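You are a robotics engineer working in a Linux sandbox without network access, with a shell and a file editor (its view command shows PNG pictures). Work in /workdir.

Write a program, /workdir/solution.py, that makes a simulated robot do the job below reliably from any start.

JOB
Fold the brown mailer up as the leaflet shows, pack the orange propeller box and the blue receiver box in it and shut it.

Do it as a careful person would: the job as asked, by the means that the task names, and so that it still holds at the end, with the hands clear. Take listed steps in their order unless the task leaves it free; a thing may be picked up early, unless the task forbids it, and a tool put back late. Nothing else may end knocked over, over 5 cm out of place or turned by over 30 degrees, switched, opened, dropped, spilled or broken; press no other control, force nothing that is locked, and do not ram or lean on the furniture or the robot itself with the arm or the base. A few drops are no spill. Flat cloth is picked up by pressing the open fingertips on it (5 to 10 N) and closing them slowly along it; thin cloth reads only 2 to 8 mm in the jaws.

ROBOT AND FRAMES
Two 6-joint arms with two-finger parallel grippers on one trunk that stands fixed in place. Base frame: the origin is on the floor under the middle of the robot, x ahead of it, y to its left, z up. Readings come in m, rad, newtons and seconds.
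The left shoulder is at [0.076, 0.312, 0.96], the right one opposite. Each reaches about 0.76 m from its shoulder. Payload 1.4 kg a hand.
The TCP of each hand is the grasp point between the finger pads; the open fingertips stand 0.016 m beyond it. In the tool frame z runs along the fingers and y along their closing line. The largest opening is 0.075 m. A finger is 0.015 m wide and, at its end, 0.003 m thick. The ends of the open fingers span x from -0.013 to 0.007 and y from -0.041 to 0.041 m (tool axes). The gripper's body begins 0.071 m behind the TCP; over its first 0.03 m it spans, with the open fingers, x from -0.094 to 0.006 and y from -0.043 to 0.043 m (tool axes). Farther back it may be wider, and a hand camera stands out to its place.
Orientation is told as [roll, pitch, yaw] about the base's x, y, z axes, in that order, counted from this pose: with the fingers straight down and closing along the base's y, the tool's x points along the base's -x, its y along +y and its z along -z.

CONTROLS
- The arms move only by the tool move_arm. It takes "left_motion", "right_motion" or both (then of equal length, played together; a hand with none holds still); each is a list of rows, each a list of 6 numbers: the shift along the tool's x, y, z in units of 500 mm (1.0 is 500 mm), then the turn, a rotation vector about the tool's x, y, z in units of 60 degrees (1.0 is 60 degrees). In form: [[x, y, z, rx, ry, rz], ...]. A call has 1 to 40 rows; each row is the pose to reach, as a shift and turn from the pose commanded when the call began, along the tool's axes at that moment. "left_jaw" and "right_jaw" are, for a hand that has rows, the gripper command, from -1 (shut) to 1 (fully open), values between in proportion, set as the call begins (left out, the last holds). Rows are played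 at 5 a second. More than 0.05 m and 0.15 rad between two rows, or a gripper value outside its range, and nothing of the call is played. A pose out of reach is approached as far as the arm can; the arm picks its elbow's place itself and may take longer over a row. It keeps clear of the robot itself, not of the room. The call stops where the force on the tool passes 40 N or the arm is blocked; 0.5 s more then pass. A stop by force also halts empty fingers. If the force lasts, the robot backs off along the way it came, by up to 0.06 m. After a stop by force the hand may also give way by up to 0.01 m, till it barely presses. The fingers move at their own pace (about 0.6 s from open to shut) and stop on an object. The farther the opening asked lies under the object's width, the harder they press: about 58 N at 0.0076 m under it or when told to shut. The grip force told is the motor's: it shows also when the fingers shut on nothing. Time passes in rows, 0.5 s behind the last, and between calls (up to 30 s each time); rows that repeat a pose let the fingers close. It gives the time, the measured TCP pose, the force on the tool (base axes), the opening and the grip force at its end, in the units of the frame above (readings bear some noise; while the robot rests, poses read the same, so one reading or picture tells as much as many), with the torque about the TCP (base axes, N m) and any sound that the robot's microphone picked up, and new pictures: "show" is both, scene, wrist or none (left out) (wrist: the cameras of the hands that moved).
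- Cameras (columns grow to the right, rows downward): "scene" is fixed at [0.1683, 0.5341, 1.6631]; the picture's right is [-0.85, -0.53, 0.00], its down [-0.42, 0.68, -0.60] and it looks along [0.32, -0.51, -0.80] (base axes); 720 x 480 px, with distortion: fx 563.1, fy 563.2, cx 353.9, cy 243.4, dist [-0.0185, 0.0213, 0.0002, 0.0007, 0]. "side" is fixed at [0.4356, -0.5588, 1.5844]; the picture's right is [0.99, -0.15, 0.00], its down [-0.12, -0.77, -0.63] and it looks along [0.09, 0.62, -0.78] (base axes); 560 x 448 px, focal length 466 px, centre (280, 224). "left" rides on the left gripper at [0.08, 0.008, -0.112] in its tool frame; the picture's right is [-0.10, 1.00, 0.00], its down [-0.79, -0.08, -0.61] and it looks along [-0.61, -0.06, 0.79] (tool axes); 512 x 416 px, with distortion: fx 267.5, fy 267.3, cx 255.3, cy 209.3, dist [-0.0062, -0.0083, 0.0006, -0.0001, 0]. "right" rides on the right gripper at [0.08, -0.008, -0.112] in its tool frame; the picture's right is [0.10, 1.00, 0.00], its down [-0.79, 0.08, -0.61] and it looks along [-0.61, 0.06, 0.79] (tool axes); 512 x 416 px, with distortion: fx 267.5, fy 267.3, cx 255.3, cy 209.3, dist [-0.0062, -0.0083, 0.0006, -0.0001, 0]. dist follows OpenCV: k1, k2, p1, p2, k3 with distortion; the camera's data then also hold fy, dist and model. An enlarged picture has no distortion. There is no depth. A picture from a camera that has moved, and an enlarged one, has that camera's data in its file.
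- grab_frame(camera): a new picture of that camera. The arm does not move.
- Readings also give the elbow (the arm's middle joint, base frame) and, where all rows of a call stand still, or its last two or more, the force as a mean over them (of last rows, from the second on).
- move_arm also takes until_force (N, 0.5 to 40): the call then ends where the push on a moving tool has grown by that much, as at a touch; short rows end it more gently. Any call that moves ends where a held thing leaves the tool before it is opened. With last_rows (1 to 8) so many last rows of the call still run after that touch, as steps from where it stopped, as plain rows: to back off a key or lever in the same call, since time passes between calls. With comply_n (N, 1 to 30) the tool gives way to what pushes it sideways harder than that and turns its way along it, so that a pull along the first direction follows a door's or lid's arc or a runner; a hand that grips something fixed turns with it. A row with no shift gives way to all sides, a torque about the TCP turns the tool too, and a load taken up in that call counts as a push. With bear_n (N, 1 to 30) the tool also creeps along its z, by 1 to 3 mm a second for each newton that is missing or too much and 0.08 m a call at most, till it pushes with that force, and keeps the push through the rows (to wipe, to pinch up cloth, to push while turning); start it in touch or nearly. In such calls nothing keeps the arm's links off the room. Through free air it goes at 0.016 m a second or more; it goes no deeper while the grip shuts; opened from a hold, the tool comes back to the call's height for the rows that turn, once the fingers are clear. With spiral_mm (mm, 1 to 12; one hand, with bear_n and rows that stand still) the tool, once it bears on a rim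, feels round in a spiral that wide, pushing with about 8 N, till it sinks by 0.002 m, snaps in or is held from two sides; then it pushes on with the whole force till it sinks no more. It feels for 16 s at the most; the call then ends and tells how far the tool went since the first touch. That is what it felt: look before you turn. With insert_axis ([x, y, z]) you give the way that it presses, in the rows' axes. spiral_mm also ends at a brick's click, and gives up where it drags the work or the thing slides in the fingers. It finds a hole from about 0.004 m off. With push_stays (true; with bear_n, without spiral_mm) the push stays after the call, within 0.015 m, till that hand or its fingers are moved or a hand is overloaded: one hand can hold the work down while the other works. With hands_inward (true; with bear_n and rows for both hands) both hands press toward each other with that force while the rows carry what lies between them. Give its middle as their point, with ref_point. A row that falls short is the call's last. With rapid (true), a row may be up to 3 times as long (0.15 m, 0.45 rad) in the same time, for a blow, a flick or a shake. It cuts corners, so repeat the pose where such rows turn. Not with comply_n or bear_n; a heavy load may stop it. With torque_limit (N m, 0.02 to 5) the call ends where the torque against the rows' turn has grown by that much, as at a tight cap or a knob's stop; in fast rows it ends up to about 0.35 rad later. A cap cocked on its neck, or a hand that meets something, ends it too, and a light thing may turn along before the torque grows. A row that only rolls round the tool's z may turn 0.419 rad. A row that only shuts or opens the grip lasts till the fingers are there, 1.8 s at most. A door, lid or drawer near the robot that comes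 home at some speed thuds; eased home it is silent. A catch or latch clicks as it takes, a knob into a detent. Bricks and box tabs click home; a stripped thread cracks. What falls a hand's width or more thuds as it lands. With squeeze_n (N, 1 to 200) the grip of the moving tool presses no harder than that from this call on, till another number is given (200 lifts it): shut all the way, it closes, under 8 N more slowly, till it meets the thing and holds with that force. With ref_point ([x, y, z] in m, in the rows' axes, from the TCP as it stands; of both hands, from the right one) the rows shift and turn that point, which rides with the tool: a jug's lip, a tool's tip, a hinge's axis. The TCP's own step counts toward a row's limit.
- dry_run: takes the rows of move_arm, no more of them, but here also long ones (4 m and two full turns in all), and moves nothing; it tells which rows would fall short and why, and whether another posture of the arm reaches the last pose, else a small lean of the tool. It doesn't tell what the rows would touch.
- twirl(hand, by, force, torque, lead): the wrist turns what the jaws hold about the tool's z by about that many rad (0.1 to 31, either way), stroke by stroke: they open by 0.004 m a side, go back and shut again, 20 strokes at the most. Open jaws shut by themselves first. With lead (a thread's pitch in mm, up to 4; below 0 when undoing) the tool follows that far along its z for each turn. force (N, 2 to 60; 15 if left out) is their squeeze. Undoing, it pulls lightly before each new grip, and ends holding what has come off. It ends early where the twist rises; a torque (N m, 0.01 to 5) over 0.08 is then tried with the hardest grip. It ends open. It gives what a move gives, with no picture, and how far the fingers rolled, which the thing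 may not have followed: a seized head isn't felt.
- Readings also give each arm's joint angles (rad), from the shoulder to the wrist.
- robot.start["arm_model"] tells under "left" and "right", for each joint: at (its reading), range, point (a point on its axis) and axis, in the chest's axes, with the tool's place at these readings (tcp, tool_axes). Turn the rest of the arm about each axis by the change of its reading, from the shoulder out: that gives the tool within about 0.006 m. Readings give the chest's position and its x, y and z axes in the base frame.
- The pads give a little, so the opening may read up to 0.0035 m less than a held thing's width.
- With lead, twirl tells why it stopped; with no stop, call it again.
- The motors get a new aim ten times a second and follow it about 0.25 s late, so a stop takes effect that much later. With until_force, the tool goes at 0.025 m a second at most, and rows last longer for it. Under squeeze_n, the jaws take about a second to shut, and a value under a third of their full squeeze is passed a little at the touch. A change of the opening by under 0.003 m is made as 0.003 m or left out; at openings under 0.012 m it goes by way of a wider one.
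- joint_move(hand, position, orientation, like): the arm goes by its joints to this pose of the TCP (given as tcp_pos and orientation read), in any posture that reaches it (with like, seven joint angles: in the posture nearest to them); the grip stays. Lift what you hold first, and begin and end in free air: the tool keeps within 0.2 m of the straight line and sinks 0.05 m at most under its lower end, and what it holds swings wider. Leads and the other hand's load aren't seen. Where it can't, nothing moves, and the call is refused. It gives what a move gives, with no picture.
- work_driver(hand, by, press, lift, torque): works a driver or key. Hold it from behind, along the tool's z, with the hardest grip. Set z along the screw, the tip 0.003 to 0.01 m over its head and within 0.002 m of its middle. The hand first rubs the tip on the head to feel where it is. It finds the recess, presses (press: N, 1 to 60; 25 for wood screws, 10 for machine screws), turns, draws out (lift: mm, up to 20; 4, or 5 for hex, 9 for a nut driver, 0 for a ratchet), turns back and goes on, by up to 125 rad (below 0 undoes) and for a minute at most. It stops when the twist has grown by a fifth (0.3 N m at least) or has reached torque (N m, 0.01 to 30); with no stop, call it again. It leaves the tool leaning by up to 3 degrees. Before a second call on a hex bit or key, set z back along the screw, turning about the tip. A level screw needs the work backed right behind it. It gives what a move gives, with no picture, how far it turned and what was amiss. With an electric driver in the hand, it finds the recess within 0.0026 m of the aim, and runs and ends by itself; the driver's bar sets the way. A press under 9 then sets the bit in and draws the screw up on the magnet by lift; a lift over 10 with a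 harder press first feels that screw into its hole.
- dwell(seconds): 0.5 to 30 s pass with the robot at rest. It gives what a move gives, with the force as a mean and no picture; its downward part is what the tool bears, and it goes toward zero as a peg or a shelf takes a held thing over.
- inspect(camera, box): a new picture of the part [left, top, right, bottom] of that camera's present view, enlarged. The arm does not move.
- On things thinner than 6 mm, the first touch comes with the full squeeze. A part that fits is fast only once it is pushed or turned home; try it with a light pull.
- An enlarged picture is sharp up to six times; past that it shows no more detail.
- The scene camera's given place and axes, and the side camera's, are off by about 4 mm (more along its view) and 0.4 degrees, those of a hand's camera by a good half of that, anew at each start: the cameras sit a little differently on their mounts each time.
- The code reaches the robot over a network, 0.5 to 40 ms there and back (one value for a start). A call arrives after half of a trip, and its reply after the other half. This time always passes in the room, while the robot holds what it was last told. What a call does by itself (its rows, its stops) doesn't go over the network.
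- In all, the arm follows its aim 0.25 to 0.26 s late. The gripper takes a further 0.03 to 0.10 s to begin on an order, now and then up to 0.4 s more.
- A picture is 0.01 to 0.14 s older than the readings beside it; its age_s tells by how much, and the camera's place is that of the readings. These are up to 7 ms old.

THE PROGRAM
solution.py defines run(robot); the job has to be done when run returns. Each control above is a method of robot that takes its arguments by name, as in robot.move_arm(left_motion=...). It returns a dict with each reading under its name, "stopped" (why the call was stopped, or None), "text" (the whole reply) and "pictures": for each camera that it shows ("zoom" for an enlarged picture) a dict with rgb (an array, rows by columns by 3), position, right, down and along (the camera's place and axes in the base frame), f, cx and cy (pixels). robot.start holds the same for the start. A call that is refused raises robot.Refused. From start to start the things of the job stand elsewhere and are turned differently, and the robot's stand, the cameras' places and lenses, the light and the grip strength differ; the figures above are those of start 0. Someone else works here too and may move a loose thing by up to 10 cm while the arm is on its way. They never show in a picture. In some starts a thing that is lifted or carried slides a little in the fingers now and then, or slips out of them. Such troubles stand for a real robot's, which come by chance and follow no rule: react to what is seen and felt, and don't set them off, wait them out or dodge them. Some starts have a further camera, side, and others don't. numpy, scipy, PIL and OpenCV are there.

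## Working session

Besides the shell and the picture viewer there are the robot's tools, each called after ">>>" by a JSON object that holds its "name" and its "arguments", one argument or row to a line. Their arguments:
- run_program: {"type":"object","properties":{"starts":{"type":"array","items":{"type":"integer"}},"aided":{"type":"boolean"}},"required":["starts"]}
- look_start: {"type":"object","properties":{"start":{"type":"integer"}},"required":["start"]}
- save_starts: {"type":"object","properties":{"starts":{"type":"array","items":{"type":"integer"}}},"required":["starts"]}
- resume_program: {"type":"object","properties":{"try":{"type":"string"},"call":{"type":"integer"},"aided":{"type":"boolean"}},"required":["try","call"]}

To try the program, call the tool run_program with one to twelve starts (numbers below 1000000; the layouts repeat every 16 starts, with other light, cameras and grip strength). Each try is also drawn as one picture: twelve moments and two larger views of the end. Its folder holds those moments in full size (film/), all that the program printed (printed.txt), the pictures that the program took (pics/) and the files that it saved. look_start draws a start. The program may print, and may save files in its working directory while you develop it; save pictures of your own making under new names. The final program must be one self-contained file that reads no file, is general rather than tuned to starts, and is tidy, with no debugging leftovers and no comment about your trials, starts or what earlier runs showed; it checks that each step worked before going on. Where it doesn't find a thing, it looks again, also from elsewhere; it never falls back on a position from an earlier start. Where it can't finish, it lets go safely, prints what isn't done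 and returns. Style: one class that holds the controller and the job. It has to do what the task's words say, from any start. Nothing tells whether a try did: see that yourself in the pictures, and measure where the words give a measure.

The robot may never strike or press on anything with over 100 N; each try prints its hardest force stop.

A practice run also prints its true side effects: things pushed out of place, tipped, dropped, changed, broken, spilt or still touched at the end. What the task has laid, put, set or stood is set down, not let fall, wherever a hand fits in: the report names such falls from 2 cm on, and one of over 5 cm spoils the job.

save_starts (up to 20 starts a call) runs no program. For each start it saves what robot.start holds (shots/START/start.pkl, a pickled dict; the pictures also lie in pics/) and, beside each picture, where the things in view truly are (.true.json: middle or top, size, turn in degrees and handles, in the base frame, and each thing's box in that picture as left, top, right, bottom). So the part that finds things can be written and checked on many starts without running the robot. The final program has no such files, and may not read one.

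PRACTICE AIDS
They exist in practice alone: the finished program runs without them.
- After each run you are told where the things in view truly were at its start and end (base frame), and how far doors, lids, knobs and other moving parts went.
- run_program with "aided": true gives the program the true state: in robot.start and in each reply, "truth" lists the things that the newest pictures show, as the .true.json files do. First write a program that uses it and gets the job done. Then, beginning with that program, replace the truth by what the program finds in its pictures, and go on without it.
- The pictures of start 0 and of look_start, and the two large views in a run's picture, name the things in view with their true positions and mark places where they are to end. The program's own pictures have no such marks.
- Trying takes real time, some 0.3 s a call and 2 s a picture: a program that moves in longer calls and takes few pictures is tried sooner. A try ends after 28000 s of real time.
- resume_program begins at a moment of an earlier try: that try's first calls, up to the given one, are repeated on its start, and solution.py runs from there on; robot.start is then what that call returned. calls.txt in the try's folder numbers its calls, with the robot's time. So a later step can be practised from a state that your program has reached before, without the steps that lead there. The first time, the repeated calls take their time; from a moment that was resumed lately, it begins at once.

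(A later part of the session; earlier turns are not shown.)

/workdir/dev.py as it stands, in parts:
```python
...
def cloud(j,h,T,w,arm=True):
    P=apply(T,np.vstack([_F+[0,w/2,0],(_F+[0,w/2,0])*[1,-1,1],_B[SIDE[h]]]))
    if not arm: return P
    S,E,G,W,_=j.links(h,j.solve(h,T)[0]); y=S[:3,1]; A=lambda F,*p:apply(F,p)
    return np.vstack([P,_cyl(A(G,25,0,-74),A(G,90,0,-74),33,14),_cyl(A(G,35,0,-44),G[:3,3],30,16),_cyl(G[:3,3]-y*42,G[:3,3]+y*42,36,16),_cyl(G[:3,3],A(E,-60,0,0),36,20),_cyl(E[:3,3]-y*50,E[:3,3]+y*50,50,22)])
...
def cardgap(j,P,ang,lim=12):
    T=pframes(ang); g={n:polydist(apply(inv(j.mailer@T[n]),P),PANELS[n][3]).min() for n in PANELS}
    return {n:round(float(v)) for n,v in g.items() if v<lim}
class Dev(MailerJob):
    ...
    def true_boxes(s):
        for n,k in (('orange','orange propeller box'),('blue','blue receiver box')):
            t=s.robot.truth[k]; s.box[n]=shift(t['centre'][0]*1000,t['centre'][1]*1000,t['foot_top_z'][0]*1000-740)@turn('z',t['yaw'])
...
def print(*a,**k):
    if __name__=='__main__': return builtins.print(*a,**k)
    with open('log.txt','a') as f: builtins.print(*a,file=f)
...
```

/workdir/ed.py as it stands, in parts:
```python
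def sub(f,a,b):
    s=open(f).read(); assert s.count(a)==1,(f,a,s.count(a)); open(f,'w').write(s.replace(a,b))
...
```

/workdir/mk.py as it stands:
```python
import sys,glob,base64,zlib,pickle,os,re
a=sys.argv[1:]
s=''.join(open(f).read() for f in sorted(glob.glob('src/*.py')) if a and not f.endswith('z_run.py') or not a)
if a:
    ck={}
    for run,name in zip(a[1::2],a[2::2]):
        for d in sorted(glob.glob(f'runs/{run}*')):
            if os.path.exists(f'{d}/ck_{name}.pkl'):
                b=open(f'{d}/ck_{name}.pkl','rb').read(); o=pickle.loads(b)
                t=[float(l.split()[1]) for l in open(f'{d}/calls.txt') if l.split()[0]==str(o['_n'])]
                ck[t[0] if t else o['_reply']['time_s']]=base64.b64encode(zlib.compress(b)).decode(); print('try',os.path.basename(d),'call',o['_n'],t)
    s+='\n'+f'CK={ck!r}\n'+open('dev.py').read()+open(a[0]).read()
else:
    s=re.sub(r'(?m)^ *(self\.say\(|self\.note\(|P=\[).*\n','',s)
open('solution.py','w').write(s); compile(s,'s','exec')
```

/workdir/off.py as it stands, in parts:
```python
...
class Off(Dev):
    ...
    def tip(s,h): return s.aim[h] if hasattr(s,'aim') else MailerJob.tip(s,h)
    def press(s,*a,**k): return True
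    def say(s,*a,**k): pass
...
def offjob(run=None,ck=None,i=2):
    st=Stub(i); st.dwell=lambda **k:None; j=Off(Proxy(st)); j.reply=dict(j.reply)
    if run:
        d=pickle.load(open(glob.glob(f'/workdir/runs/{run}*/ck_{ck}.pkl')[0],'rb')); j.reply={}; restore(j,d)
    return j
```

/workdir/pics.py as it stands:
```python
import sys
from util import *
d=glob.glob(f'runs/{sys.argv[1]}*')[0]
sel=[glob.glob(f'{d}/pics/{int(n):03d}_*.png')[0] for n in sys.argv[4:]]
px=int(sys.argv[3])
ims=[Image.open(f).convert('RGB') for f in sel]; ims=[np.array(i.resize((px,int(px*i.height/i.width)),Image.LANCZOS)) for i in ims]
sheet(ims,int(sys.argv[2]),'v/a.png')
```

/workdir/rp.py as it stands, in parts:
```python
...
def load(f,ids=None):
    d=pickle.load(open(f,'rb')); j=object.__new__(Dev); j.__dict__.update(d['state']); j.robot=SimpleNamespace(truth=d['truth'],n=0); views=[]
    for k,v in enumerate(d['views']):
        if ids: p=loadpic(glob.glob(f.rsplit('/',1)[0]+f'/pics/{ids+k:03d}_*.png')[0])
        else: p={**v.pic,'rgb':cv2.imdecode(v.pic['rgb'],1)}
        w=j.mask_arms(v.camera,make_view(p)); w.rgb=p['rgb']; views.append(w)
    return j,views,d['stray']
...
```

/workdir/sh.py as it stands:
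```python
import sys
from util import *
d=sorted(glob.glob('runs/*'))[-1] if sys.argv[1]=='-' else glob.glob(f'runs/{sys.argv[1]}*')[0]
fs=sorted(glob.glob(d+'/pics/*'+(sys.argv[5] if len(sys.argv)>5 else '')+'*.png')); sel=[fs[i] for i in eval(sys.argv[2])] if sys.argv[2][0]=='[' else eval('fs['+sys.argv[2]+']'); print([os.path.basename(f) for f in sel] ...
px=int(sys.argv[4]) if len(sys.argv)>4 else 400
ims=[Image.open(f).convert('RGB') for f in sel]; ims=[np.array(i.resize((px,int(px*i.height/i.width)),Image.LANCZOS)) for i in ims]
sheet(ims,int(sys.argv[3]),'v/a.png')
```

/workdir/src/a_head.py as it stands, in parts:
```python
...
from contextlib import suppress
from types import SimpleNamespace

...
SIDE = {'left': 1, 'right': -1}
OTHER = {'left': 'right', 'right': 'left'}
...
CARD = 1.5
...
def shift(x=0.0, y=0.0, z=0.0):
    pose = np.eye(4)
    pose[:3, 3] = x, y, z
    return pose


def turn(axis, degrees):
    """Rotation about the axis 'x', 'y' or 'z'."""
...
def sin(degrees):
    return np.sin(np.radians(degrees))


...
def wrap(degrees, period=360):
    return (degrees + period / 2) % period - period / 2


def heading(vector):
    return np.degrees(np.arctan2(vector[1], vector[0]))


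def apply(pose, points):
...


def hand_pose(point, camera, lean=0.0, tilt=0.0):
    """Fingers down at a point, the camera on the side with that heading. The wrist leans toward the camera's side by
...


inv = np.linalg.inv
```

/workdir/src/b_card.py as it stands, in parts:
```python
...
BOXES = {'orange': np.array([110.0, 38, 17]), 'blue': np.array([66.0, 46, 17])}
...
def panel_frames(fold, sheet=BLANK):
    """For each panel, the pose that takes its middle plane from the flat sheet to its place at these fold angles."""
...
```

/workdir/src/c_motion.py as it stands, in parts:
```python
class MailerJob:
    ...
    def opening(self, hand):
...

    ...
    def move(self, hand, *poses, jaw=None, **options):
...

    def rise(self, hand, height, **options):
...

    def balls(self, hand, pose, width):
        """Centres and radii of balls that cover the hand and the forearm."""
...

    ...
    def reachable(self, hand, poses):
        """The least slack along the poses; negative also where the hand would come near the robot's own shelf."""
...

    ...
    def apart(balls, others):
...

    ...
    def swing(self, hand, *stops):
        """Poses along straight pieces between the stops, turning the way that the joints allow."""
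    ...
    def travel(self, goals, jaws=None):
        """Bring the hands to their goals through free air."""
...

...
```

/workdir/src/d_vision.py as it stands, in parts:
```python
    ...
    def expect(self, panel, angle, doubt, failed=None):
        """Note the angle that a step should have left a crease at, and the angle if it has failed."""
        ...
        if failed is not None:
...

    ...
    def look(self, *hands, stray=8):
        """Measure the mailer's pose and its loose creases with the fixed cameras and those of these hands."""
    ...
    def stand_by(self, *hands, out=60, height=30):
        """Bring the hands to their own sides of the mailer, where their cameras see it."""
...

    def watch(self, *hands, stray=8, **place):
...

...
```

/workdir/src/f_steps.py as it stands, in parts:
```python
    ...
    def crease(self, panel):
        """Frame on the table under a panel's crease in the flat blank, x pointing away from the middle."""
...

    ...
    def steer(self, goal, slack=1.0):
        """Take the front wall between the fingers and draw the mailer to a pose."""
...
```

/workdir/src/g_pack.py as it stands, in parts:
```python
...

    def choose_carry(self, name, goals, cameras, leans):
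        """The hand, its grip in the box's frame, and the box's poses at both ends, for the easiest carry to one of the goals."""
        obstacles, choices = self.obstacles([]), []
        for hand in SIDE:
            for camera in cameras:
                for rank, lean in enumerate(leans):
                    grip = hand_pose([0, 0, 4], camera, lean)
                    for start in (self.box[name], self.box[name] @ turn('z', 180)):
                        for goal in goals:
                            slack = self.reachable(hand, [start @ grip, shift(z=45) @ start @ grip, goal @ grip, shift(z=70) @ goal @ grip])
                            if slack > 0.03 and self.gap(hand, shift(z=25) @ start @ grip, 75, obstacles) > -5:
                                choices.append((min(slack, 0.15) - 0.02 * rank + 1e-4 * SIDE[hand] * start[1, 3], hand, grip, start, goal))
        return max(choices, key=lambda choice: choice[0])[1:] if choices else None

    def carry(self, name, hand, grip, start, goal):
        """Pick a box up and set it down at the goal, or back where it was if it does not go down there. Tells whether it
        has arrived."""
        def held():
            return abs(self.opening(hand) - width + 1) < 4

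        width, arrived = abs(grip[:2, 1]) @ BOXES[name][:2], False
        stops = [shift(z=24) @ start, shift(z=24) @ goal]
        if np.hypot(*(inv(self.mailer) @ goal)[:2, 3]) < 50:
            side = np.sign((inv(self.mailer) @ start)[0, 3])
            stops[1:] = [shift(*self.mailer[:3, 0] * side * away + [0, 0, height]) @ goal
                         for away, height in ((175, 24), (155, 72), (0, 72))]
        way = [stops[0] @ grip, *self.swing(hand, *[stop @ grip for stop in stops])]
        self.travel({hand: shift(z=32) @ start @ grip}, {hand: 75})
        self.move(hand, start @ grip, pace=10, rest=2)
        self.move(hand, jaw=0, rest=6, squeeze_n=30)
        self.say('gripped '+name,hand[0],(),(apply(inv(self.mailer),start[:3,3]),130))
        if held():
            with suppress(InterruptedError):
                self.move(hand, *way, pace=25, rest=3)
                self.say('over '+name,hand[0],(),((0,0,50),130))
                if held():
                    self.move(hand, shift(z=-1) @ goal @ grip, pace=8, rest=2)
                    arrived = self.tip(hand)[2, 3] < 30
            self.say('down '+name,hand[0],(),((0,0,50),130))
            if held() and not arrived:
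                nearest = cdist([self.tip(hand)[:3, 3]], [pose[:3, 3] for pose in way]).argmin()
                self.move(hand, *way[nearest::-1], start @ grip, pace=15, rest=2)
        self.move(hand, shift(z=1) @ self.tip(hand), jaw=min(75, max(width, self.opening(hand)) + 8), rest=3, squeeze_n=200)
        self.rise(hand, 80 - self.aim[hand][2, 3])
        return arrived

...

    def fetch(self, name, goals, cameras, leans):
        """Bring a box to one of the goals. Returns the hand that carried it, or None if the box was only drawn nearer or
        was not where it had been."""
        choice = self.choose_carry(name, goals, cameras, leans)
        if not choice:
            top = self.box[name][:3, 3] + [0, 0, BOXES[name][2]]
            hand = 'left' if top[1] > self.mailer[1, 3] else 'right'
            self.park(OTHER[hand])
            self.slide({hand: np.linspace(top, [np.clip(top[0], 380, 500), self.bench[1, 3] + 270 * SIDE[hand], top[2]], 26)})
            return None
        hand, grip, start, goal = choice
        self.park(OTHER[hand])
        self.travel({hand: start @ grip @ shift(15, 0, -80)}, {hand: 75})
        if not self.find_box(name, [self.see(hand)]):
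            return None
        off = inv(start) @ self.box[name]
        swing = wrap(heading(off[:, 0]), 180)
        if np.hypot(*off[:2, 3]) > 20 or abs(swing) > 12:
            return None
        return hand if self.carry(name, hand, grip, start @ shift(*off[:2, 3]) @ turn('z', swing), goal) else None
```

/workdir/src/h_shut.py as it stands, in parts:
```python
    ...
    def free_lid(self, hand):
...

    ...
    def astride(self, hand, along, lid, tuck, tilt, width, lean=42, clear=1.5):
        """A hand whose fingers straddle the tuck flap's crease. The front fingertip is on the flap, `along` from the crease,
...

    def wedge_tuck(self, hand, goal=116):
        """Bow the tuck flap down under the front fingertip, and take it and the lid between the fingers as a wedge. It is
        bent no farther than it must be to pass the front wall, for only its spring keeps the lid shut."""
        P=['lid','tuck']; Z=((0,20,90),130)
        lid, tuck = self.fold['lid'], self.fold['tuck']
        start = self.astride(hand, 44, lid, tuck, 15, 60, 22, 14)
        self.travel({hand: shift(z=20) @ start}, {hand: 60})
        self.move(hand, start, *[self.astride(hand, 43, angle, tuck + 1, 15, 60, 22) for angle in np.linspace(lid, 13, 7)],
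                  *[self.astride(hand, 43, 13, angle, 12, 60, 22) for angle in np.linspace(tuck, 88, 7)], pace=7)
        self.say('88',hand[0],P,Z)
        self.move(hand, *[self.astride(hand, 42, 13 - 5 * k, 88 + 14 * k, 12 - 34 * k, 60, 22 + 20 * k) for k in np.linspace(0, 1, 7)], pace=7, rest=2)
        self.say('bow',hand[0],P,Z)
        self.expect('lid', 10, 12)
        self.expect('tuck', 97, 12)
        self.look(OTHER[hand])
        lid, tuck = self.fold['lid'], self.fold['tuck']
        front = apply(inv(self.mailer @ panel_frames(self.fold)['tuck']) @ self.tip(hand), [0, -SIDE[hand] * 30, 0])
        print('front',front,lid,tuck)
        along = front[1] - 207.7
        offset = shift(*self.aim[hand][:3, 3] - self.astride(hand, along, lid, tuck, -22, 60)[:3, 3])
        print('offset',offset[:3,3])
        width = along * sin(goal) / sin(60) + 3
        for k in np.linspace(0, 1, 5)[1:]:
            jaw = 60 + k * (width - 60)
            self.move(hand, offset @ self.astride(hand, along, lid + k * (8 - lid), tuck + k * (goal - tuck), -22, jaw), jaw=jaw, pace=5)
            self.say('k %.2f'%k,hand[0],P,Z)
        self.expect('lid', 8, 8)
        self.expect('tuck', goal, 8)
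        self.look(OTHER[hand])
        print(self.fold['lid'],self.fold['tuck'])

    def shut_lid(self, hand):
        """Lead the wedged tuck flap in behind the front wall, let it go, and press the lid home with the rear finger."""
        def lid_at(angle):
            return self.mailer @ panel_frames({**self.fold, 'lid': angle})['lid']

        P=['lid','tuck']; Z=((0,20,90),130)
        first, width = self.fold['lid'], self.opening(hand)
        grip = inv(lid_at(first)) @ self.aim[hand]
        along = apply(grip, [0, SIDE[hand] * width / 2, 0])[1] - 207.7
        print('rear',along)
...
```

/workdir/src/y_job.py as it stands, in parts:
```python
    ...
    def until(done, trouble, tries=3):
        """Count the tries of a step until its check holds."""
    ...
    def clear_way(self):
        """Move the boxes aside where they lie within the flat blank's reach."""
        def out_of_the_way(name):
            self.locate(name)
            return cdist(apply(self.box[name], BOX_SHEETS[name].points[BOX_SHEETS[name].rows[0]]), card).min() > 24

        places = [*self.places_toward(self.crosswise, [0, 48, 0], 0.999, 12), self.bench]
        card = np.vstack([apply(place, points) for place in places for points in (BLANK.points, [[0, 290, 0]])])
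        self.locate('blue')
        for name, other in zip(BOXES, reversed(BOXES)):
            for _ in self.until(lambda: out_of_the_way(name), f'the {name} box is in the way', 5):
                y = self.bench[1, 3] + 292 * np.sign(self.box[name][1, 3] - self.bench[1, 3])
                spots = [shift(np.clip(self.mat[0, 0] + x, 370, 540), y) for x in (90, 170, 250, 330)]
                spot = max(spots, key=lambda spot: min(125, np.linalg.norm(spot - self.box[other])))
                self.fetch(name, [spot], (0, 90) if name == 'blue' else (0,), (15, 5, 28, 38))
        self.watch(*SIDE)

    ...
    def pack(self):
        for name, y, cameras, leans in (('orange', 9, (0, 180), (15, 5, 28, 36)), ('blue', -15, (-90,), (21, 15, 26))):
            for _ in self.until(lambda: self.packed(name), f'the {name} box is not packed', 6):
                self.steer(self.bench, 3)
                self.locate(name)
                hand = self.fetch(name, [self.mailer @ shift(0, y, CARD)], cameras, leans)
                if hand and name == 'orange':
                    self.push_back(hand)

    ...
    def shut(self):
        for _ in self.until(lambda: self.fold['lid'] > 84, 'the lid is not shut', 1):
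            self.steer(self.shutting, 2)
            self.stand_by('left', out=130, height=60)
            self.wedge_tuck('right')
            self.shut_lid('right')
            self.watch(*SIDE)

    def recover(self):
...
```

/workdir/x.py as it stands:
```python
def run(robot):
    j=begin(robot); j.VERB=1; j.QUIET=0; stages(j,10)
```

View /workdir/v/a.png

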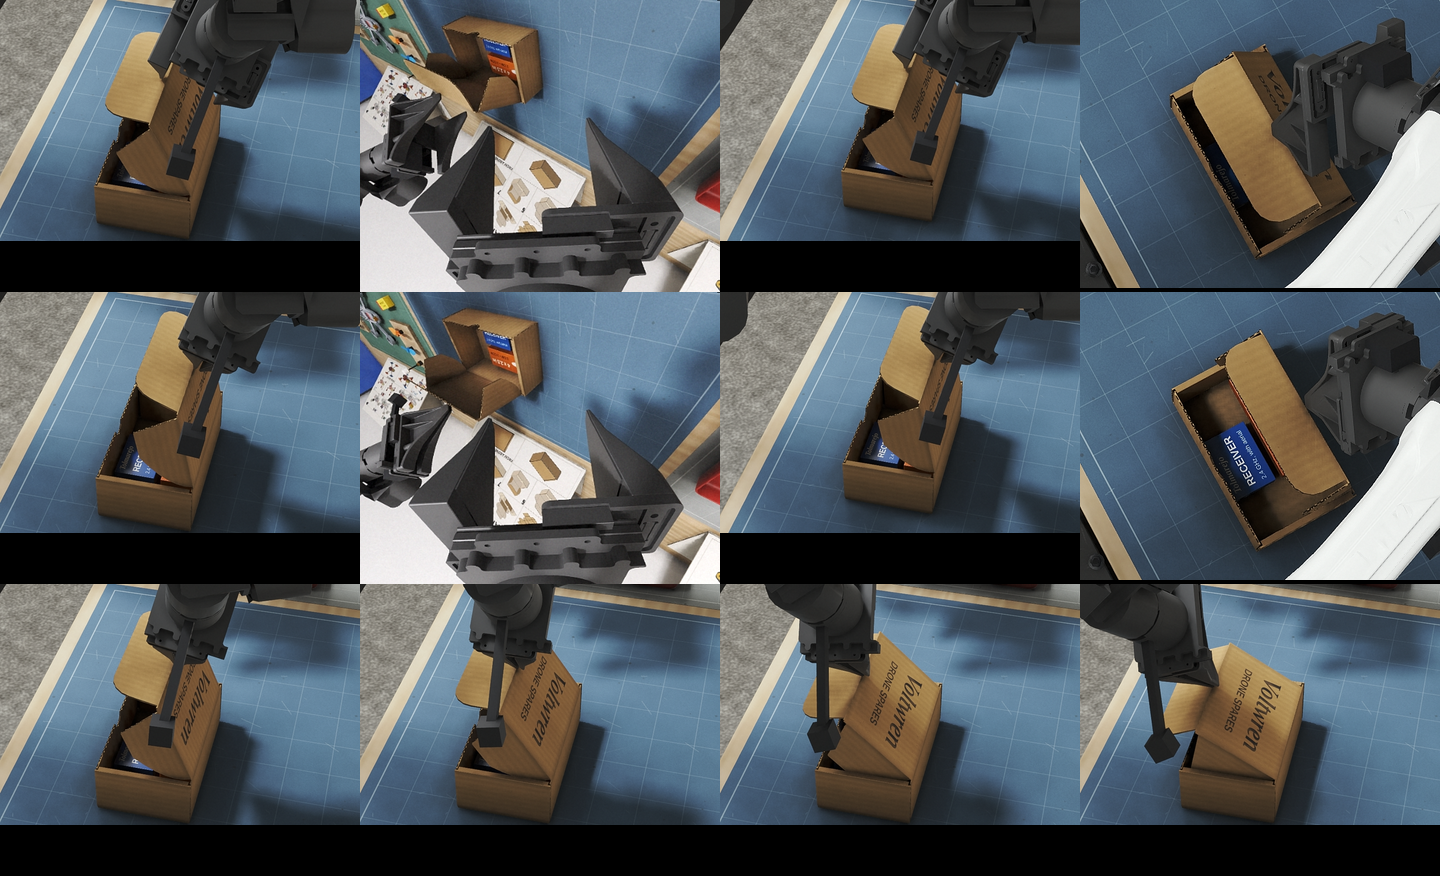

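```bash
cd /workdir; python pics.py 082_start4 4 380 731 736 740 742 746 752 754 758 2>&1 | tail -1
```

```text
(no output)
```

View /workdir/v/a.png

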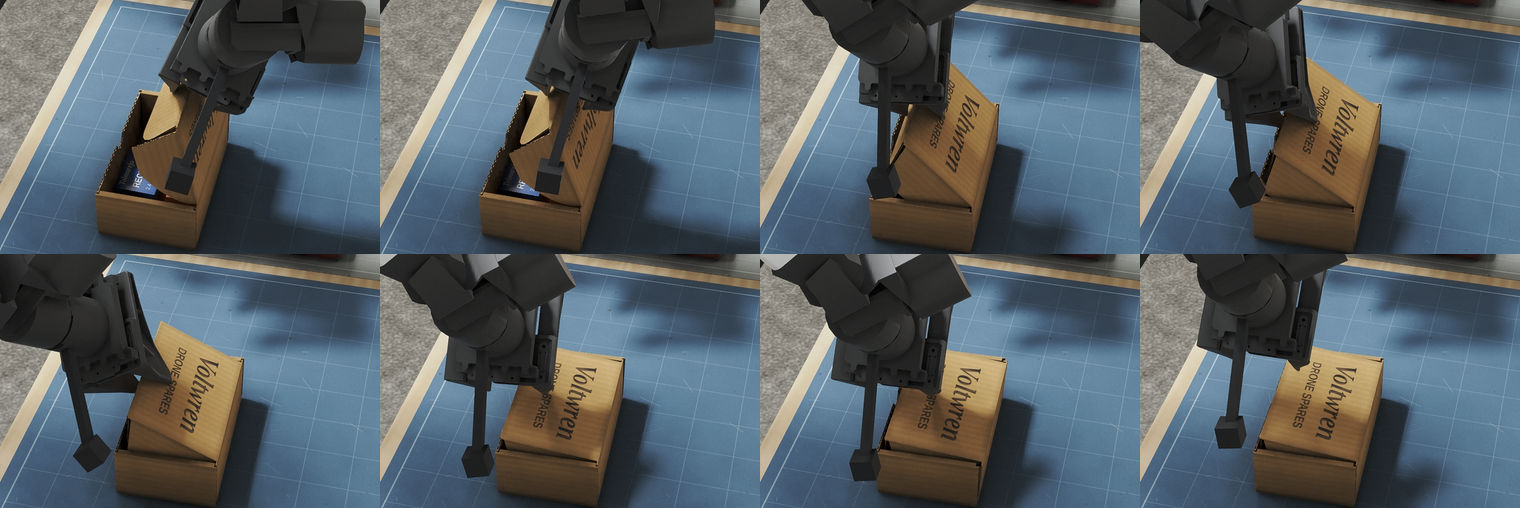

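```bash
cd /workdir; ls runs/064*; tail -25 runs/064*/printed.txt | cut -c1-200; ls runs/082_start4; python - <<'E'
import pickle,glob
import numpy as np
d=pickle.load(open(sorted(glob.glob('runs/082_start4/look_*.pkl'))[-1],'rb'))
t=d['truth']
for k in ('brown mailer','orange propeller box','blue receiver box'): print(t[k])
E
```

```text
calls.txt
film
film.png
pics
printed.txt
solution.py
444 bow2 r [  0.2  36.4 161.1] e [ 0.2 -0.8  0.8] F [0. 0. 2.] w 52.4 [6.5, 102.3] [0. 0.] 0 0
448 stop l [-12.8  54.1  16.3] e [-0.8 -2.9  0.3] F [ 1.  2. -1.] w 0.0 r [  0.2  36.1 161. ] e [ 0.2 -1.1  0.6] F [-0.  0.  2.] w 52.4 [6.7, 102.2] [0. 0.] 0 0
450 64 r [  0.   33.1 154.4] e [ 0.  -0.4  1. ] F [1. 0. 3.] w 52.4 [9.8, 111.8] [0. 0.] 0 0
452 52 r [  0.1  14.  140.5] e [ 0.1 -3.7 -1.5] F [-0.  0.  2.] w 52.4 [24.9, 113.7] [0. 0.] 0 0
454 40 r [  0.4   1.8 126.6] e [ 0.5 -5.  -1.6] F [ 0. -0.  2.] w 52.4 [36.9, 117.0] [0. 0.] 0 0
456 30 r [  0.9  -5.4 113.3] e [ 1.3 -5.5 -1.1] F [ 0. -0.  1.] w 52.4 [46.5, 117.9] [0. 0.] 0 0
458 24 r [  0.5  -9.2 104.1] e [ 1.5 -5.7 -1.7] F [ 1. -3.  3.] w 52.8 [52.8, 117.9] [0. 0.] 0 0
460 23 r [  0.1  -9.9 103.1] e [ 1.5 -6.2 -1.3] F [ 1. -1.  2.] w 52.4 [53.1, 117.4] [0. 0.] 0 0
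462 14 r [ -0.1 -13.6  89.7] e [ 1.4 -5.7 -1. ] F [-1. -2.  2.] w 52.4 [60.4, 116.2] [0. 0.] 0 0
464 5 r [ -0.4 -15.4  75. ] e [ 1.  -5.  -1.5] F [ 1. -2.  2.] w 52.4 [68.0, 114.6] [0. 0.] 0 0
466 5 r [ -0.5 -12.2  73.1] e [ 0.6 -2.4  1.1] F [ 2. -3.  4.] w 52.1 [71.2, 117.1] [0. 1.] 0 0
469 open r [ -2.1 -29.6  73.1] e [-2.1  6.2  0.6] F [0. 2. 1.] w 74.9 [74.3, 101.6] [-1. -6.] 1 0
474 pressed r [ -1.8 -31.5  60.1] e [-1.8  6.5  5.6] F [ 1. -1. 10.] w 74.9 [91.1, 88.5] [-1. -6.] 1 0
479 off r [  1.3 -37.8 102.6] e [ 1.3  0.1 -1.8] F [ 0.  1. -0.] w 74.9 [91.5, 88.0] [-1. -5.] 1 0
482 end [91.5, 88.0, 89.4] [-1. -5.] 1 0
calls.txt
film
film.png
log.txt
look_668.pkl
look_679.pkl
look_708.pkl
pics
printed.txt
solution.py
{'name': 'brown mailer', 'centre': [0.439, -0.042, 0.741], 'size': [0.171, 0.102, 0.002], 'yaw': -88.0, 'tilt': 0, 'foot_top_z': [0.74, 0.742]}
{'name': 'orange propeller box', 'centre': [0.467, -0.021, 0.75], 'size': [0.11, 0.038, 0.017], 'yaw': -88.0, 'tilt': 0, 'foot_top_z': [0.742, 0.759]}
{'name': 'blue receiver box', 'centre': [0.414, -0.045, 0.75], 'size': [0.066, 0.046, 0.017], 'yaw': 91.0, 'tilt': 0, 'foot_top_z': [0.742, 0.759]}
```

```bash
cd /workdir; cat ed.py; python - <<'E'
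from ed import *
s=open(H).read()
i=s.index("    def wedge_tuck(self")
s=s[:i]+'''    def wedge_tuck(self, hand, goal=116):
        """Bow the tuck flap down under the front fingertip, and take it and the lid between the fingers as a wedge. It is
        bent no farther than it must be to pass the front wall, for only its spring keeps the lid shut."""
        P=['lid','tuck']; Z=((0,20,90),130)
        lid, tuck = self.fold['lid'], self.fold['tuck']
        start = self.astride(hand, 44, lid, tuck, 15, 60, 22, 14)
        self.travel({hand: shift(z=20) @ start}, {hand: 60})
        self.move(hand, start, *[self.astride(hand, 43, angle, tuck + 1, 15, 60, 22) for angle in np.linspace(lid, 13, 7)],
                  *[self.astride(hand, 43, 13, angle, 12, 60, 22) for angle in np.linspace(tuck, 88, 7)], pace=7)
        self.say('88',hand[0],P,Z)
        self.move(hand, *[self.astride(hand, 42, 13 - 5 * k, 88 + 14 * k, 12 - 34 * k, 60, 22 + 20 * k) for k in np.linspace(0, 1, 7)], pace=7, rest=2)
        self.say('bow',hand[0],P,Z)
        self.sight_lid(hand, 10, 97, 12)
        lid, tuck, along = self.fold['lid'], self.fold['tuck'], self.fingertip_on(hand, 'tuck')
        self.say('along %.0f'%along)
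        if not 20 < along < 49 or tuck < 80:
            return
        offset = shift(*self.aim[hand][:3, 3] - self.astride(hand, along, lid, tuck, -22, 60)[:3, 3])
        width = along * sin(goal) / sin(60) + 3
        for k in np.linspace(0, 1, 5)[1:]:
            jaw = 60 + k * (width - 60)
            self.move(hand, offset @ self.astride(hand, along, lid + k * (8 - lid), tuck + k * (goal - tuck), -22, jaw), jaw=jaw, pace=5)
        self.say('wedged',hand[0],P,Z)
        self.sight_lid(hand, 8, goal, 8)

    def sight_lid(self, hand, lid, tuck, doubt):
        self.expect('lid', lid, doubt)
        self.expect('tuck', tuck, doubt)
        self.look(OTHER[hand])

    def fingertip_on(self, hand, panel):
        """How far beyond the tuck flap's crease the front fingertip lies on the flap, or the rear one on the lid."""
        finger = [0, SIDE[hand] * self.opening(hand) / (2 if panel == 'lid' else -2), 0]
        return apply(inv(self.mailer @ panel_frames(self.fold)[panel]) @ self.tip(hand), finger)[1] - 207.7

    def swing_lid(self, hand, last):
        """Swing the wedged lid about its crease. The wedge tends to creep out of the fingers, so they take it up first."""
        def lid_at(angle):
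            return self.mailer @ panel_frames({**self.fold, 'lid': angle})['lid']

        P=['lid','tuck']; Z=((0,20,90),130)
        first, tuck = self.fold['lid'], self.fold['tuck']
        if tuck < 111:
            self.move(hand, jaw=self.opening(hand) - 3 - (111 - tuck) / 2, rest=2)
        grip = inv(lid_at(first)) @ self.aim[hand]
        self.move(hand, *[lid_at(lid) @ shift(y=(first - lid) / 25) @ grip for lid in np.linspace(first, last, 6)], pace=6, rest=2)
        self.say('swung',hand[0],P,Z)
        self.sight_lid(hand, last - 2, max(112, tuck - 4), 8)

    def lay_lid(self, hand):
        """Let the tuck flap go behind the front wall, and lay the lid down with the rear fingertip."""
        P=['lid','tuck']; Z=((0,20,90),130)
        along, width = self.fingertip_on(hand, 'lid'), self.opening(hand)
        for lid, tilt, wider in ((73, 28, 6), (78, 14, 16), (84, 4, 24), (88, 0, 24)):
            self.move(hand, self.astride(hand, along, lid, 0, tilt, width + wider, clear=6), jaw=width + wider, pace=6)
            self.say(lid,hand[0],P,Z)
        self.rise(hand, 40)
        self.say('laid',hand[0],P,Z)
        self.expect('lid', 84, 10, 50)
        self.expect('tuck', 94, 8, 68)

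    def press_lid(self, hand):
        P=['lid','tuck']; Z=((0,20,90),130)
        poses = [self.astride(hand, -18, lid, 0, 0, 0, 15, 3) for lid in np.linspace(self.fold['lid'] - 8, 88, 5)]
        self.travel({hand: shift(z=15) @ poses[0]}, {hand: 0})
        self.move(hand, *poses, pace=5)
        self.press(hand, 11, 12)
        self.say('pressed',hand[0],P,Z)
        self.robot.dwell(seconds=10)
        self.rise(hand, 40)
        self.say('off',hand[0],P,Z)
        self.expect('lid', 89, 6, 50)
        self.expect('tuck', 90, 4, 68)
'''
open(H,'w').write(s)
sub(Y,'''        for _ in self.until(lambda: self.fold['lid'] > 84, 'the lid is not shut', 1):
            self.steer(self.shutting, 2)
            self.stand_by('left', out=130, height=60)
            self.wedge_tuck('right')
            self.shut_lid('right')
            self.watch(*SIDE)
''','''        for _ in self.until(lambda: self.fold['lid'] > 68, 'the tuck flap is not in'):
            self.steer(self.shutting, 1.3)
            self.stand_by('left', out=130, height=60)
            self.wedge_tuck('right')
            for lid in (46, 71):
                if self.fold['tuck'] > 102:
                    self.swing_lid('right', lid)
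            if self.fold['lid'] > 62:
                self.lay_lid('right')
            else:
                self.free_lid('right')
            self.watch(*SIDE)
        for _ in range(3):
            self.press_lid('right')
            self.watch(*SIDE)
            if self.fold['lid'] > 87.5 and not any(map(self.packed, BOXES)):
                return
        raise RuntimeError('the lid does not stay shut')
''')
sub(G,'''    def choose_carry(self, name, goals, cameras, leans):
        """The hand, its grip in the box's frame, and the box's poses at both ends, for the easiest carry to one of the goals."""
        obstacles, choices = self.obstacles([]), []
        for hand in SIDE:
            for camera in cameras:
                for rank, lean in enumerate(leans):
                    grip = hand_pose([0, 0, 4], camera, lean)
                    for start in (self.box[name], self.box[name] @ turn('z', 180)):
                        for goal in goals:
                            slack = self.reachable(hand, [start @ grip, shift(z=45) @ start @ grip, goal @ grip, shift(z=70) @ goal @ grip])
                            if slack > 0.03 and self.gap(hand, shift(z=25) @ start @ grip, 75, obstacles) > -5:
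                                choices.append((min(slack, 0.15) - 0.02 * rank + 1e-4 * SIDE[hand] * start[1, 3], hand, grip, start, goal))
        return max(choices, key=lambda choice: choice[0])[1:] if choices else None
''','''    def carrying(self, hand, grip, start, goal):
        """The way of a hand that carries a box low over the table to above the goal. Into the mailer it goes from one end,
        having turned well clear of it."""
        stops = [shift(z=24) @ start, shift(z=24) @ goal]
        if np.hypot(*(inv(self.mailer) @ goal)[:2, 3]) < 50:
            side = np.sign((inv(self.mailer) @ start)[0, 3])
            stops[1:] = [shift(*self.mailer[:3, :3] @ [side * x, y, z]) @ goal
                         for x, y, z in ((245, -35, 24), (180, -12, 24), (155, -8, 72), (0, 0, 72))]
        return [stops[0] @ grip, *self.swing(hand, *[stop @ grip for stop in stops])]

    def choose_carry(self, name, goal, cameras, leans):
        """The hand, its grip in the box's frame, and the box's pose, for the easiest carry to the goal."""
        obstacles, choices = self.obstacles([]), []
        for hand, camera, lean, start in product(SIDE, cameras, leans, (self.box[name], self.box[name] @ turn('z', 180))):
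            grip = hand_pose([0, 0, 4], camera, lean)
            slack = self.reachable(hand, [start @ grip, shift(z=45) @ start @ grip, goal @ grip, shift(z=70) @ goal @ grip])
            if slack > 0.03 and self.gap(hand, shift(z=25) @ start @ grip, 75, obstacles) > -5:
                way = self.carrying(hand, grip, start, goal)
                gap = min(self.apart(self.balls(hand, pose, 50), obstacles) for pose in way[:-1:2])
                ease = min(slack, 0.15) - 0.02 * leans.index(lean) - len(way) / 800 + min(gap, 5) / 150 + 1e-4 * SIDE[hand] * start[1, 3]
                if self.reachable(hand, way[::2]) > 0:
                    choices.append((ease, hand, grip, start))
        return max(choices, key=lambda choice: choice[0])[1:] if choices else None
''')
sub(G,'''    def carry(self, name, hand, grip, start, goal):
        """Pick a box up and set it down at the goal, or back where it was if it does not go down there. Tells whether it
        has arrived."""''','''    def carry(self, name, hand, grip, start, goal, nudge):
        """Pick a box up, set it down at the goal and nudge it along its Y; or put it back if it does not go down there.
        Tells whether it has arrived."""''')
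sub(G,'''        stops = [shift(z=24) @ start, shift(z=24) @ goal]
        if np.hypot(*(inv(self.mailer) @ goal)[:2, 3]) < 50:
            side = np.sign((inv(self.mailer) @ start)[0, 3])
            stops[1:] = [shift(*self.mailer[:3, 0] * side * away + [0, 0, height]) @ goal
                         for away, height in ((175, 24), (155, 72), (0, 72))]
        way = [stops[0] @ grip, *self.swing(hand, *[stop @ grip for stop in stops])]
''','''        way = self.carrying(hand, grip, start, goal)
''')
sub(G,'''                    arrived = self.tip(hand)[2, 3] < 30
''','''                    arrived = self.tip(hand)[2, 3] < 30
                if arrived and nudge:
                    self.move(hand, goal @ shift(y=nudge) @ grip, pace=4, rest=2)
''')
sub(G,'''    def fetch(self, name, goals, cameras, leans):
        """Bring a box to one of the goals.''','''    def fetch(self, name, goal, cameras, leans, nudge=0):
        """Bring a box to the goal.''')
sub(G,"self.choose_carry(name, goals, cameras, leans)\n        if not","self.choose_carry(name, goal, cameras, leans)\n        if not")
sub(G,"hand, grip, start, goal = choice","hand, grip, start = choice")
sub(G,"@ turn('z', swing), goal) else None","@ turn('z', swing), goal, nudge) else None")
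sub(Y,"self.fetch(name, [spot], ","self.fetch(name, spot, ")
sub(Y,'''for name, y, cameras, leans in (('orange', 9, (0, 180), (15, 5, 28, 36)), ('blue', -15, (-90,), (21, 15, 26))):''','''for name, y, *manner in (('orange', 6, (0, 180), (15, 5, 28, 36)), ('blue', -18, (-90,), (21, 15, 26), 11)):''')
sub(Y,"self.fetch(name, [self.mailer @ shift(0, y, CARD)], cameras, leans)","self.fetch(name, self.mailer @ shift(0, y, CARD), *manner)")
sub(A,"from types import","from itertools import product\nfrom types import")
E
grep -n "Returns the hand" -A2 src/g_pack.py; cat off.py; cat runs/076_start2/log.txt | sed -n '/CK roll_sides/,/CK pack/p'; cat runs/076_start3/log.txt | sed -n '/CK roll_sides/,/CK pack/p'
```

```text
def sub(f,a,b):
    s=open(f).read(); assert s.count(a)==1,(f,a,s.count(a)); open(f,'w').write(s.replace(a,b))
A,B,C,V,F,G,H,Y=('/workdir/src/'+n+'.py' for n in 'a_head b_card c_motion d_vision f_steps g_pack h_shut y_job'.split())
69:        """Bring a box to the goal. Returns the hand that carried it, or None if the box was only drawn nearer or
70-        was not where it had been."""
71-        choice = self.choose_carry(name, goal, cameras, leans)
import glob,pickle,sys
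exec(''.join(open(f).read() for f in sorted(glob.glob('/workdir/src/*.py')) if not f.endswith('z_run.py'))+"\nCK=''\n"+open('/workdir/dev.py').read())
class Stub:
    Refused=Exception
    def __init__(s,i): s.start=pickle.load(open(f'/workdir/shots/{i}/start.pkl','rb'))
def drawj(j,clouds,ang,c=(0,0,100),half=240,px=400):
    T=pframes(ang); out=[]
    for V in (np.array([[1,0,0],[0,1,0]]),np.array([[1,0,0],[0,0,1]]),np.array([[0,1,0],[0,0,1]])):
        im=np.full((px,px,3),255,np.uint8); f=lambda P:(((P-c)@V.T)*[1,-1]*px/2/half+px/2).astype(np.int32)
        for P,col in zip(clouds,((0,0,255),(255,0,0),(0,160,0))):
            for u in f(apply(inv(j.mailer),P)): cv2.circle(im,tuple(map(int,u)),0,col,-1)
        for n in PANELS: cv2.polylines(im,[f(apply(T[n],PANELS[n][3]))],True,(0,90,150),1,cv2.LINE_AA)
        out.append(im)
    return np.hstack(out)
def report(j,tag,ang,**hands):
    P={h:cloud(j,h,T,w) for h,(T,w) in hands.items()}
    print(tag,*[f"{h[0]}: slack {j.joints_for(h,hands[h][0])[1]:.2f} shelf {shelfgap(P[h]):.0f} z {P[h][len(_F)*2:,2].min():.0f} {cardgap(j,P[h],ang)}" for h in P],*(['gap',round(cKDTree(P['left']).query(P['right'])[0].min())] if len(P)>1 else []))
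    return list(P.values())
class Off(Dev):
    """ideal robot, no physics"""
    def play(s,paths,jaws=None,**o):
        n=max(map(len,paths.values())); w={h:(jaws or {}).get(h,s.opening(h)) for h in SIDE}; lo=dict(gap=999,shelf=999,slack=9); s.robot.n+=1
        for i in sorted({*range(0,n,2),n-1}):
            T={h:paths[h][min(i,len(paths[h])-1)] if h in paths else s.aim[h] for h in SIDE}
            P={h:cloud(s,h,T[h],w[h]) for h in SIDE}
            lo['gap']=min(lo['gap'],cKDTree(P['left']).query(P['right'][::2],distance_upper_bound=40)[0].min())
            for h in paths: lo['shelf']=min(lo['shelf'],shelfgap(P[h])); lo['slack']=min(lo['slack'],s.joints_for(h,T[h])[1])
        if lo['gap']<14 or lo['shelf']<6 or lo['slack']<.04:
            import traceback; print('WARN',[f'{f.name}:{f.lineno}' for f in traceback.extract_stack()[-5:-1]],list(paths),{k:round(float(v),2) for k,v in lo.items()})
        for h in paths: s.aim[h]=paths[h][-1]; s.reply[h+'_grip_width']=w[h]/1000
        return True
    def tip(s,h): return s.aim[h] if hasattr(s,'aim') else MailerJob.tip(s,h)
    def press(s,*a,**k): return True
    def say(s,*a,**k): pass
    def cheat(s,*a,**k): pass
    def resync(s,h): pass
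    def check(s,n): pass
def offjob(run=None,ck=None,i=2):
    st=Stub(i); st.dwell=lambda **k:None; j=Off(Proxy(st)); j.reply=dict(j.reply)
    if run:
        d=pickle.load(open(glob.glob(f'/workdir/runs/{run}*/ck_{ck}.pkl')[0],'rb')); j.reply={}; restore(j,d)
    return j
CK roll_sides 501 t 866.6
510 look eici 0.48 [ 1.  -2.3] 0 
510 packed orange 6,0,1,0
515 box orange 0.49 0.39 [-2.8  2.7] 0
518 box orange 0.77 0.29 [-0.7  0.3] 0
522 look eic 0.39 [ 0.7 -2.5] -1 
522 packed orange 19,0,1
527 box orange 0.48 0.41 [-2.5  1.9] 0
530 box orange 0.78 0.30 [-0.8  0.1] 0
534 gripped orange l -266,127,4 e 1,-1,0 F 0,1,0 w 36 box -3,1,-5 tilt 0
536 over orange l -1,8,78 e -1,-1,0 F 2,1,0 w 36 box 0,2,-7 tilt 0
538 down orange l 1,9,6 e 1,0,2 F 0,0,0 w 36 box 0,3,-7 tilt 0
543 pushed l -1,11,9 e -1,0,1 F -1,-2,0 w 0
548 packed orange 129,115,1
552 packed blue 0,0,0
562 box blue 0.60 0.51 [-3.6  0.1] -1
565 box blue 0.64 0.38 [-2.4 -5.5] 0
569 gripped blue r 307,-15,5 e 1,0,1 F 1,1,2 w 64 box 4,3,-6 tilt 0
571 over blue r 1,-15,77 e 1,0,0 F 1,-1,0 w 64 box -3,1,-4 tilt 0
573 down blue r 0,-14,5 e 0,1,1 F 1,0,4 w 64 box -3,1,-5 tilt 0
579 packed blue 40,75,9
CK pack 579 t 982.5
CK roll_sides 527 t 893.7
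532 packed orange 0,0,0,1
537 box orange 0.53 0.41 [ 0.1 -4.1] 1
540 box orange 0.77 0.27 [ 1.  -3.4] 1
545 packed orange 0,0,0,0
550 box orange 0.50 0.42 [ 0.1 -4.2] 1
553 box orange 0.76 0.24 [ 0.1 -3.8] 2
558 packed orange 0,0,0,0
563 box orange 0.52 0.42 [ 0.2 -4.2] 1
566 box orange 0.77 0.24 [ 0.5 -4.1] 2
571 packed orange 0,0,0,1
576 box orange 0.53 0.41 [ 0.2 -4.2] 1
579 box orange 0.76 0.25 [ 0.5 -4.3] 2
584 packed orange 0,0,0,0
589 box orange 0.51 0.41 [ 0.2 -4.2] 0
592 box orange 0.78 0.26 [ 0.4 -2.4] 2
597 packed orange 0,0,2,0
602 box orange 0.54 0.42 [ 0.1 -4.1] 1
605 box orange 0.76 0.27 [ 0.5 -3.3] 2
610 packed orange 0,0,1,1
UNFINISHED the orange box is not packed
{'front': 89, 'back': 89, 'lid': -19, 'tuck': 10, 'Lfront ear': 89, 'Lback ear': 89, 'Louter': 90, 'Ltop': 92, 'Linner': 88, 'Rfront ear': 89, 'Rback ear': 89, 'Router': 90, 'Rtop': 88, 'Rinner': 91}
```

```bash
cd /workdir; python - <<'E'
from ed import *
sub(Y,"('blue', -18, (-90,), (21, 15, 26), 11)","('blue', -20, (-90,), (21, 15, 26), 12)")
E
python mk.py x.py 077 fold_tuck
cat > t.py <<'E'
from off import *
import time
for run in ('076_start1','076_start2','076_start3','076_start4'):
    j=offjob(run,'roll_sides'); j.true_boxes()
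    for name,y,cams,leans in (('orange',6,(0,180),(15,5,28,36)),('blue',-20,(-90,),(21,15,26))):
        t=time.time(); goal=j.mailer@shift(0,y,CARD); c=j.choose_carry(name,goal,cams,leans)
        if not c: print(run,name,None); continue
        h,g,st=c; way=j.carrying(h,g,st,goal)
        gaps={}
        for p in way+[goal@g]:
            for k,v in cardgap(j,cloud(j,h,p,45 if name=='orange' else 66),j.fold,10).items(): gaps[k]=min(v,gaps.get(k,99))
        print(run,name,h,'lean',round(np.degrees(np.arccos(-g[2,2]))),'cam',round(heading(g[:,0])),'turn',round(wrap(heading(goal[:,0])-heading(st[:,0]))),(inv(j.mailer)@st)[:2,3],len(way),gaps,'%.1fs'%(time.time()-t))
E
python t.py
```

```text
try 077_start4 call 658 [1127.8]
```

>>> {"name": "resume_program", "arguments": {
  "try": "077_start4",
  "call": 658,
  "aided": true
}}

```text
start 4: the program ran to its end; ended at 1238 s after 78 calls; force stops 0; side effects: none; picture: runs/083_start4/film.png
truly, at the start (base frame, m): brown mailer middle [0.464, -0.021, 0.741], turned -173.0 degrees; orange propeller box middle [0.525, 0.203, 0.748], turned 83.0 degrees; brown mailer inside top [0.465, -0.025, 0.742], turned -173.0 degrees; blue receiver box middle [0.522, -0.341, 0.748], turned 143.0 degrees; quadcopter motor middle [0.334, -0.52, 0.754], turned 30.0 degrees; quadcopter motor middle [0.334, -0.585, 0.754], turned -50.0 degrees; yellow flight battery middle [0.409, -0.515, 0.75], turned -78.0 degrees; orange propeller middle [0.489, -0.515, 0.768], turned -95.0 degrees; arm middle [0.406, 0.605, 0.763], turned -140.0 degrees; blue propeller middle [0.544, -0.515, 0.768], turned -92.0 degrees; scrap tray middle [0.469, 0.395, 0.755], turned -90.0 degrees; long peg board middle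 [0.544, -0.515, 0.755], turned -90.0 degrees; gold thumb nut middle [0.459, 0.596, 0.768], turned -90.0 degrees; white aerial middle [0.599, -0.515, 0.79], turned -90.0 degrees; quadcopter frame middle [0.469, -0.756, 0.76], turned -90.0 degrees; top deck middle [0.459, 0.65, 0.766], turned -90.0 degrees
truly, at the end (base frame, m): brown mailer middle [0.417, -0.046, 0.741], turned -89.0 degrees; orange propeller box middle [0.444, -0.025, 0.75], turned -90.0 degrees; brown mailer inside top [0.421, -0.046, 0.742], turned -89.0 degrees; blue receiver box middle [0.392, -0.048, 0.75], turned 91.0 degrees; scrap tray middle [0.469, 0.395, 0.755], turned -90.0 degrees; quadcopter motor middle [0.334, -0.52, 0.754], turned 30.0 degrees; brown mailer right wall top middle [0.419, -0.13, 0.798], turned to 89.1 degrees (shut 90.0, open 0.0); brown mailer right front ear middle [0.39, -0.13, 0.768], turned to 89.4 degrees (shut 90.0, open 0.0); yellow flight battery middle [0.409, -0.515, 0.75], turned -78.0 degrees; brown mailer right lid wing middle [0.416, -0.124, 0.784], turned to 88.7 degrees (shut 90.0, open 0.0); brown mailer right outer wall middle [0.419, -0.132, 0.77], turned to 89.5 degrees (shut 90.0, open 0.0); brown mailer right inner wall middle [0.419, -0.127, 0.77], turned to 90.2 degrees (shut 90.0, open 0.0); orange propeller middle [0.489, -0.515, 0.768], turned -95.0 degrees; quadcopter motor middle [0.334, -0.585, 0.754], turned -50.0 degrees; arm middle [0.406, 0.605, 0.763], turned -140.0 degrees; brown mailer tuck flap middle [0.369, -0.047, 0.785], turned to 96.8 degrees (shut 90.0, open 0.0)
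truly, parts that move: brown mailer left lid wing turns from 90 (shut) to 0 (open) degrees: 88.7 at the start, 88.7 to 88.8 on the way, 88.8 at the end; brown mailer left wall top turns from 90 (shut) to 0 (open) degrees: 90.2 at the start, 90.1 to 90.2 on the way, 90.1 at the end; brown mailer right lid wing turns from 90 (shut) to 0 (open) degrees: 86.7 at the start, 86.6 to 88.8 on the way, 88.7 at the end; brown mailer right wall top turns from 90 (shut) to 0 (open) degrees: 89.1 at the start, 89.1 to 89.1 on the way, 89.1 at the end; brown mailer left outer wall turns from 90 (shut) to 0 (open) degrees: 89.5 at the start, 89.5 to 89.5 on the way, 89.5 at the end; brown mailer left inner wall turns from 90 (shut) to 0 (open) degrees: 89.1 at the start, 89.1 to 89.2 on the way, 89.2 at the end; brown mailer right outer wall turns from 90 (shut) to 0 (open) degrees: 89.5 at the start, 89.5 to 89.5 on the way, 89.5 at the end; brown mailer right inner wall turns from 90 (shut) to 0 (open) degrees: 90.2 at the start, 90.2 to 90.2 on the way, 90.2 at the end
OK
```

```bash
cd /workdir; cat runs/083_start4/log.txt; python sh.py 083 "[-30,-26,-22,-18,-16,-14,-3,-1]" 4 380
```

```text
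671 look eici 0.48 [-4.2 -2.2] 0 
675 88 r 1,14,156 e 1,-1,1 F -1,1,2 w 60 | 15,86 | 4,2,0,0
677 bow r 0,20,135 e 0,-5,3 F 0,-2,1 w 60 | 15,92 | 4,3,0,0
680 look eci 0.52 [-4.6 -2.6] 0 
680 along 33
685 wedged r 1,25,134 e 0,-5,3 F 1,-3,2 w 37 | 12,114 | 5,2,0,0
688 look eci 0.51 [-4.7 -2.4] 0 
690 swung r 0,-9,107 e 0,-3,1 F 0,0,1 w 37 | 45,115 | 5,7,1,0
693 look eci 0.49 [-4.7 -2.3] 0 
695 swung r -1,-25,77 e -1,-1,2 F 1,-1,1 w 37 | 70,113 | 4,7,0,0
698 look eci 0.52 [-4.9 -2.2] 0 
700 73 r 0,-32,77 e 0,4,3 F 0,1,-1 w 44 | 70,103 | 4,4,0,0
702 78 r -1,-39,77 e -1,6,4 F 0,-1,2 w 54 | 73,102 | 4,4,0,0
704 84 r -1,-46,73 e -1,5,4 F 0,-1,0 w 62 | 79,99 | 4,3,0,0
706 88 r -2,-48,71 e -2,5,5 F 2,-2,5 w 62 | 82,97 | 4,3,0,0
708 laid r 0,-52,106 e 0,0,0 F 0,0,0 w 62 | 82,97 | 4,3,0,0
713 look eici 0.54 [-4.3 -2.2] 0 
717 pressed r 1,-30,70 e 1,0,7 F 0,0,14 w 0 | 82,97 | 4,2,0,0
720 off r 2,-31,103 e 2,-1,-1 F 0,1,-1 w 0 | 82,97 | 4,2,0,0
725 look eici 0.45 [-4.8 -2. ] 0 {'lid': 11, 'tuck': -12}
730 look eici 0.44 [-4.9 -1.9] 0 {'lid': 11, 'tuck': -13}
730 packed orange 0,0,0,0
735 look eici 0.44 [-4.8 -1.9] 0 {'lid': 11, 'tuck': -13}
735 packed blue 0,0,0,0
CK shut 735 t 1233.0
{'front': 90, 'back': 91, 'lid': 82, 'tuck': 97, 'Lfront ear': 89, 'Lback ear': 89, 'Louter': 90, 'Ltop': 90, 'Linner': 89, 'Lwing': 89, 'Rfront ear': 89, 'Rback ear': 89, 'Router': 90, 'Rtop': 89, 'Rinner': 90, 'Rwing': 89}
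['746_left.png', '751_left.png', '758_zoom.png', '766_left.png', '768_zoom.png', '773_zoom.png', '789_right.png', '791_zoom.png']
```

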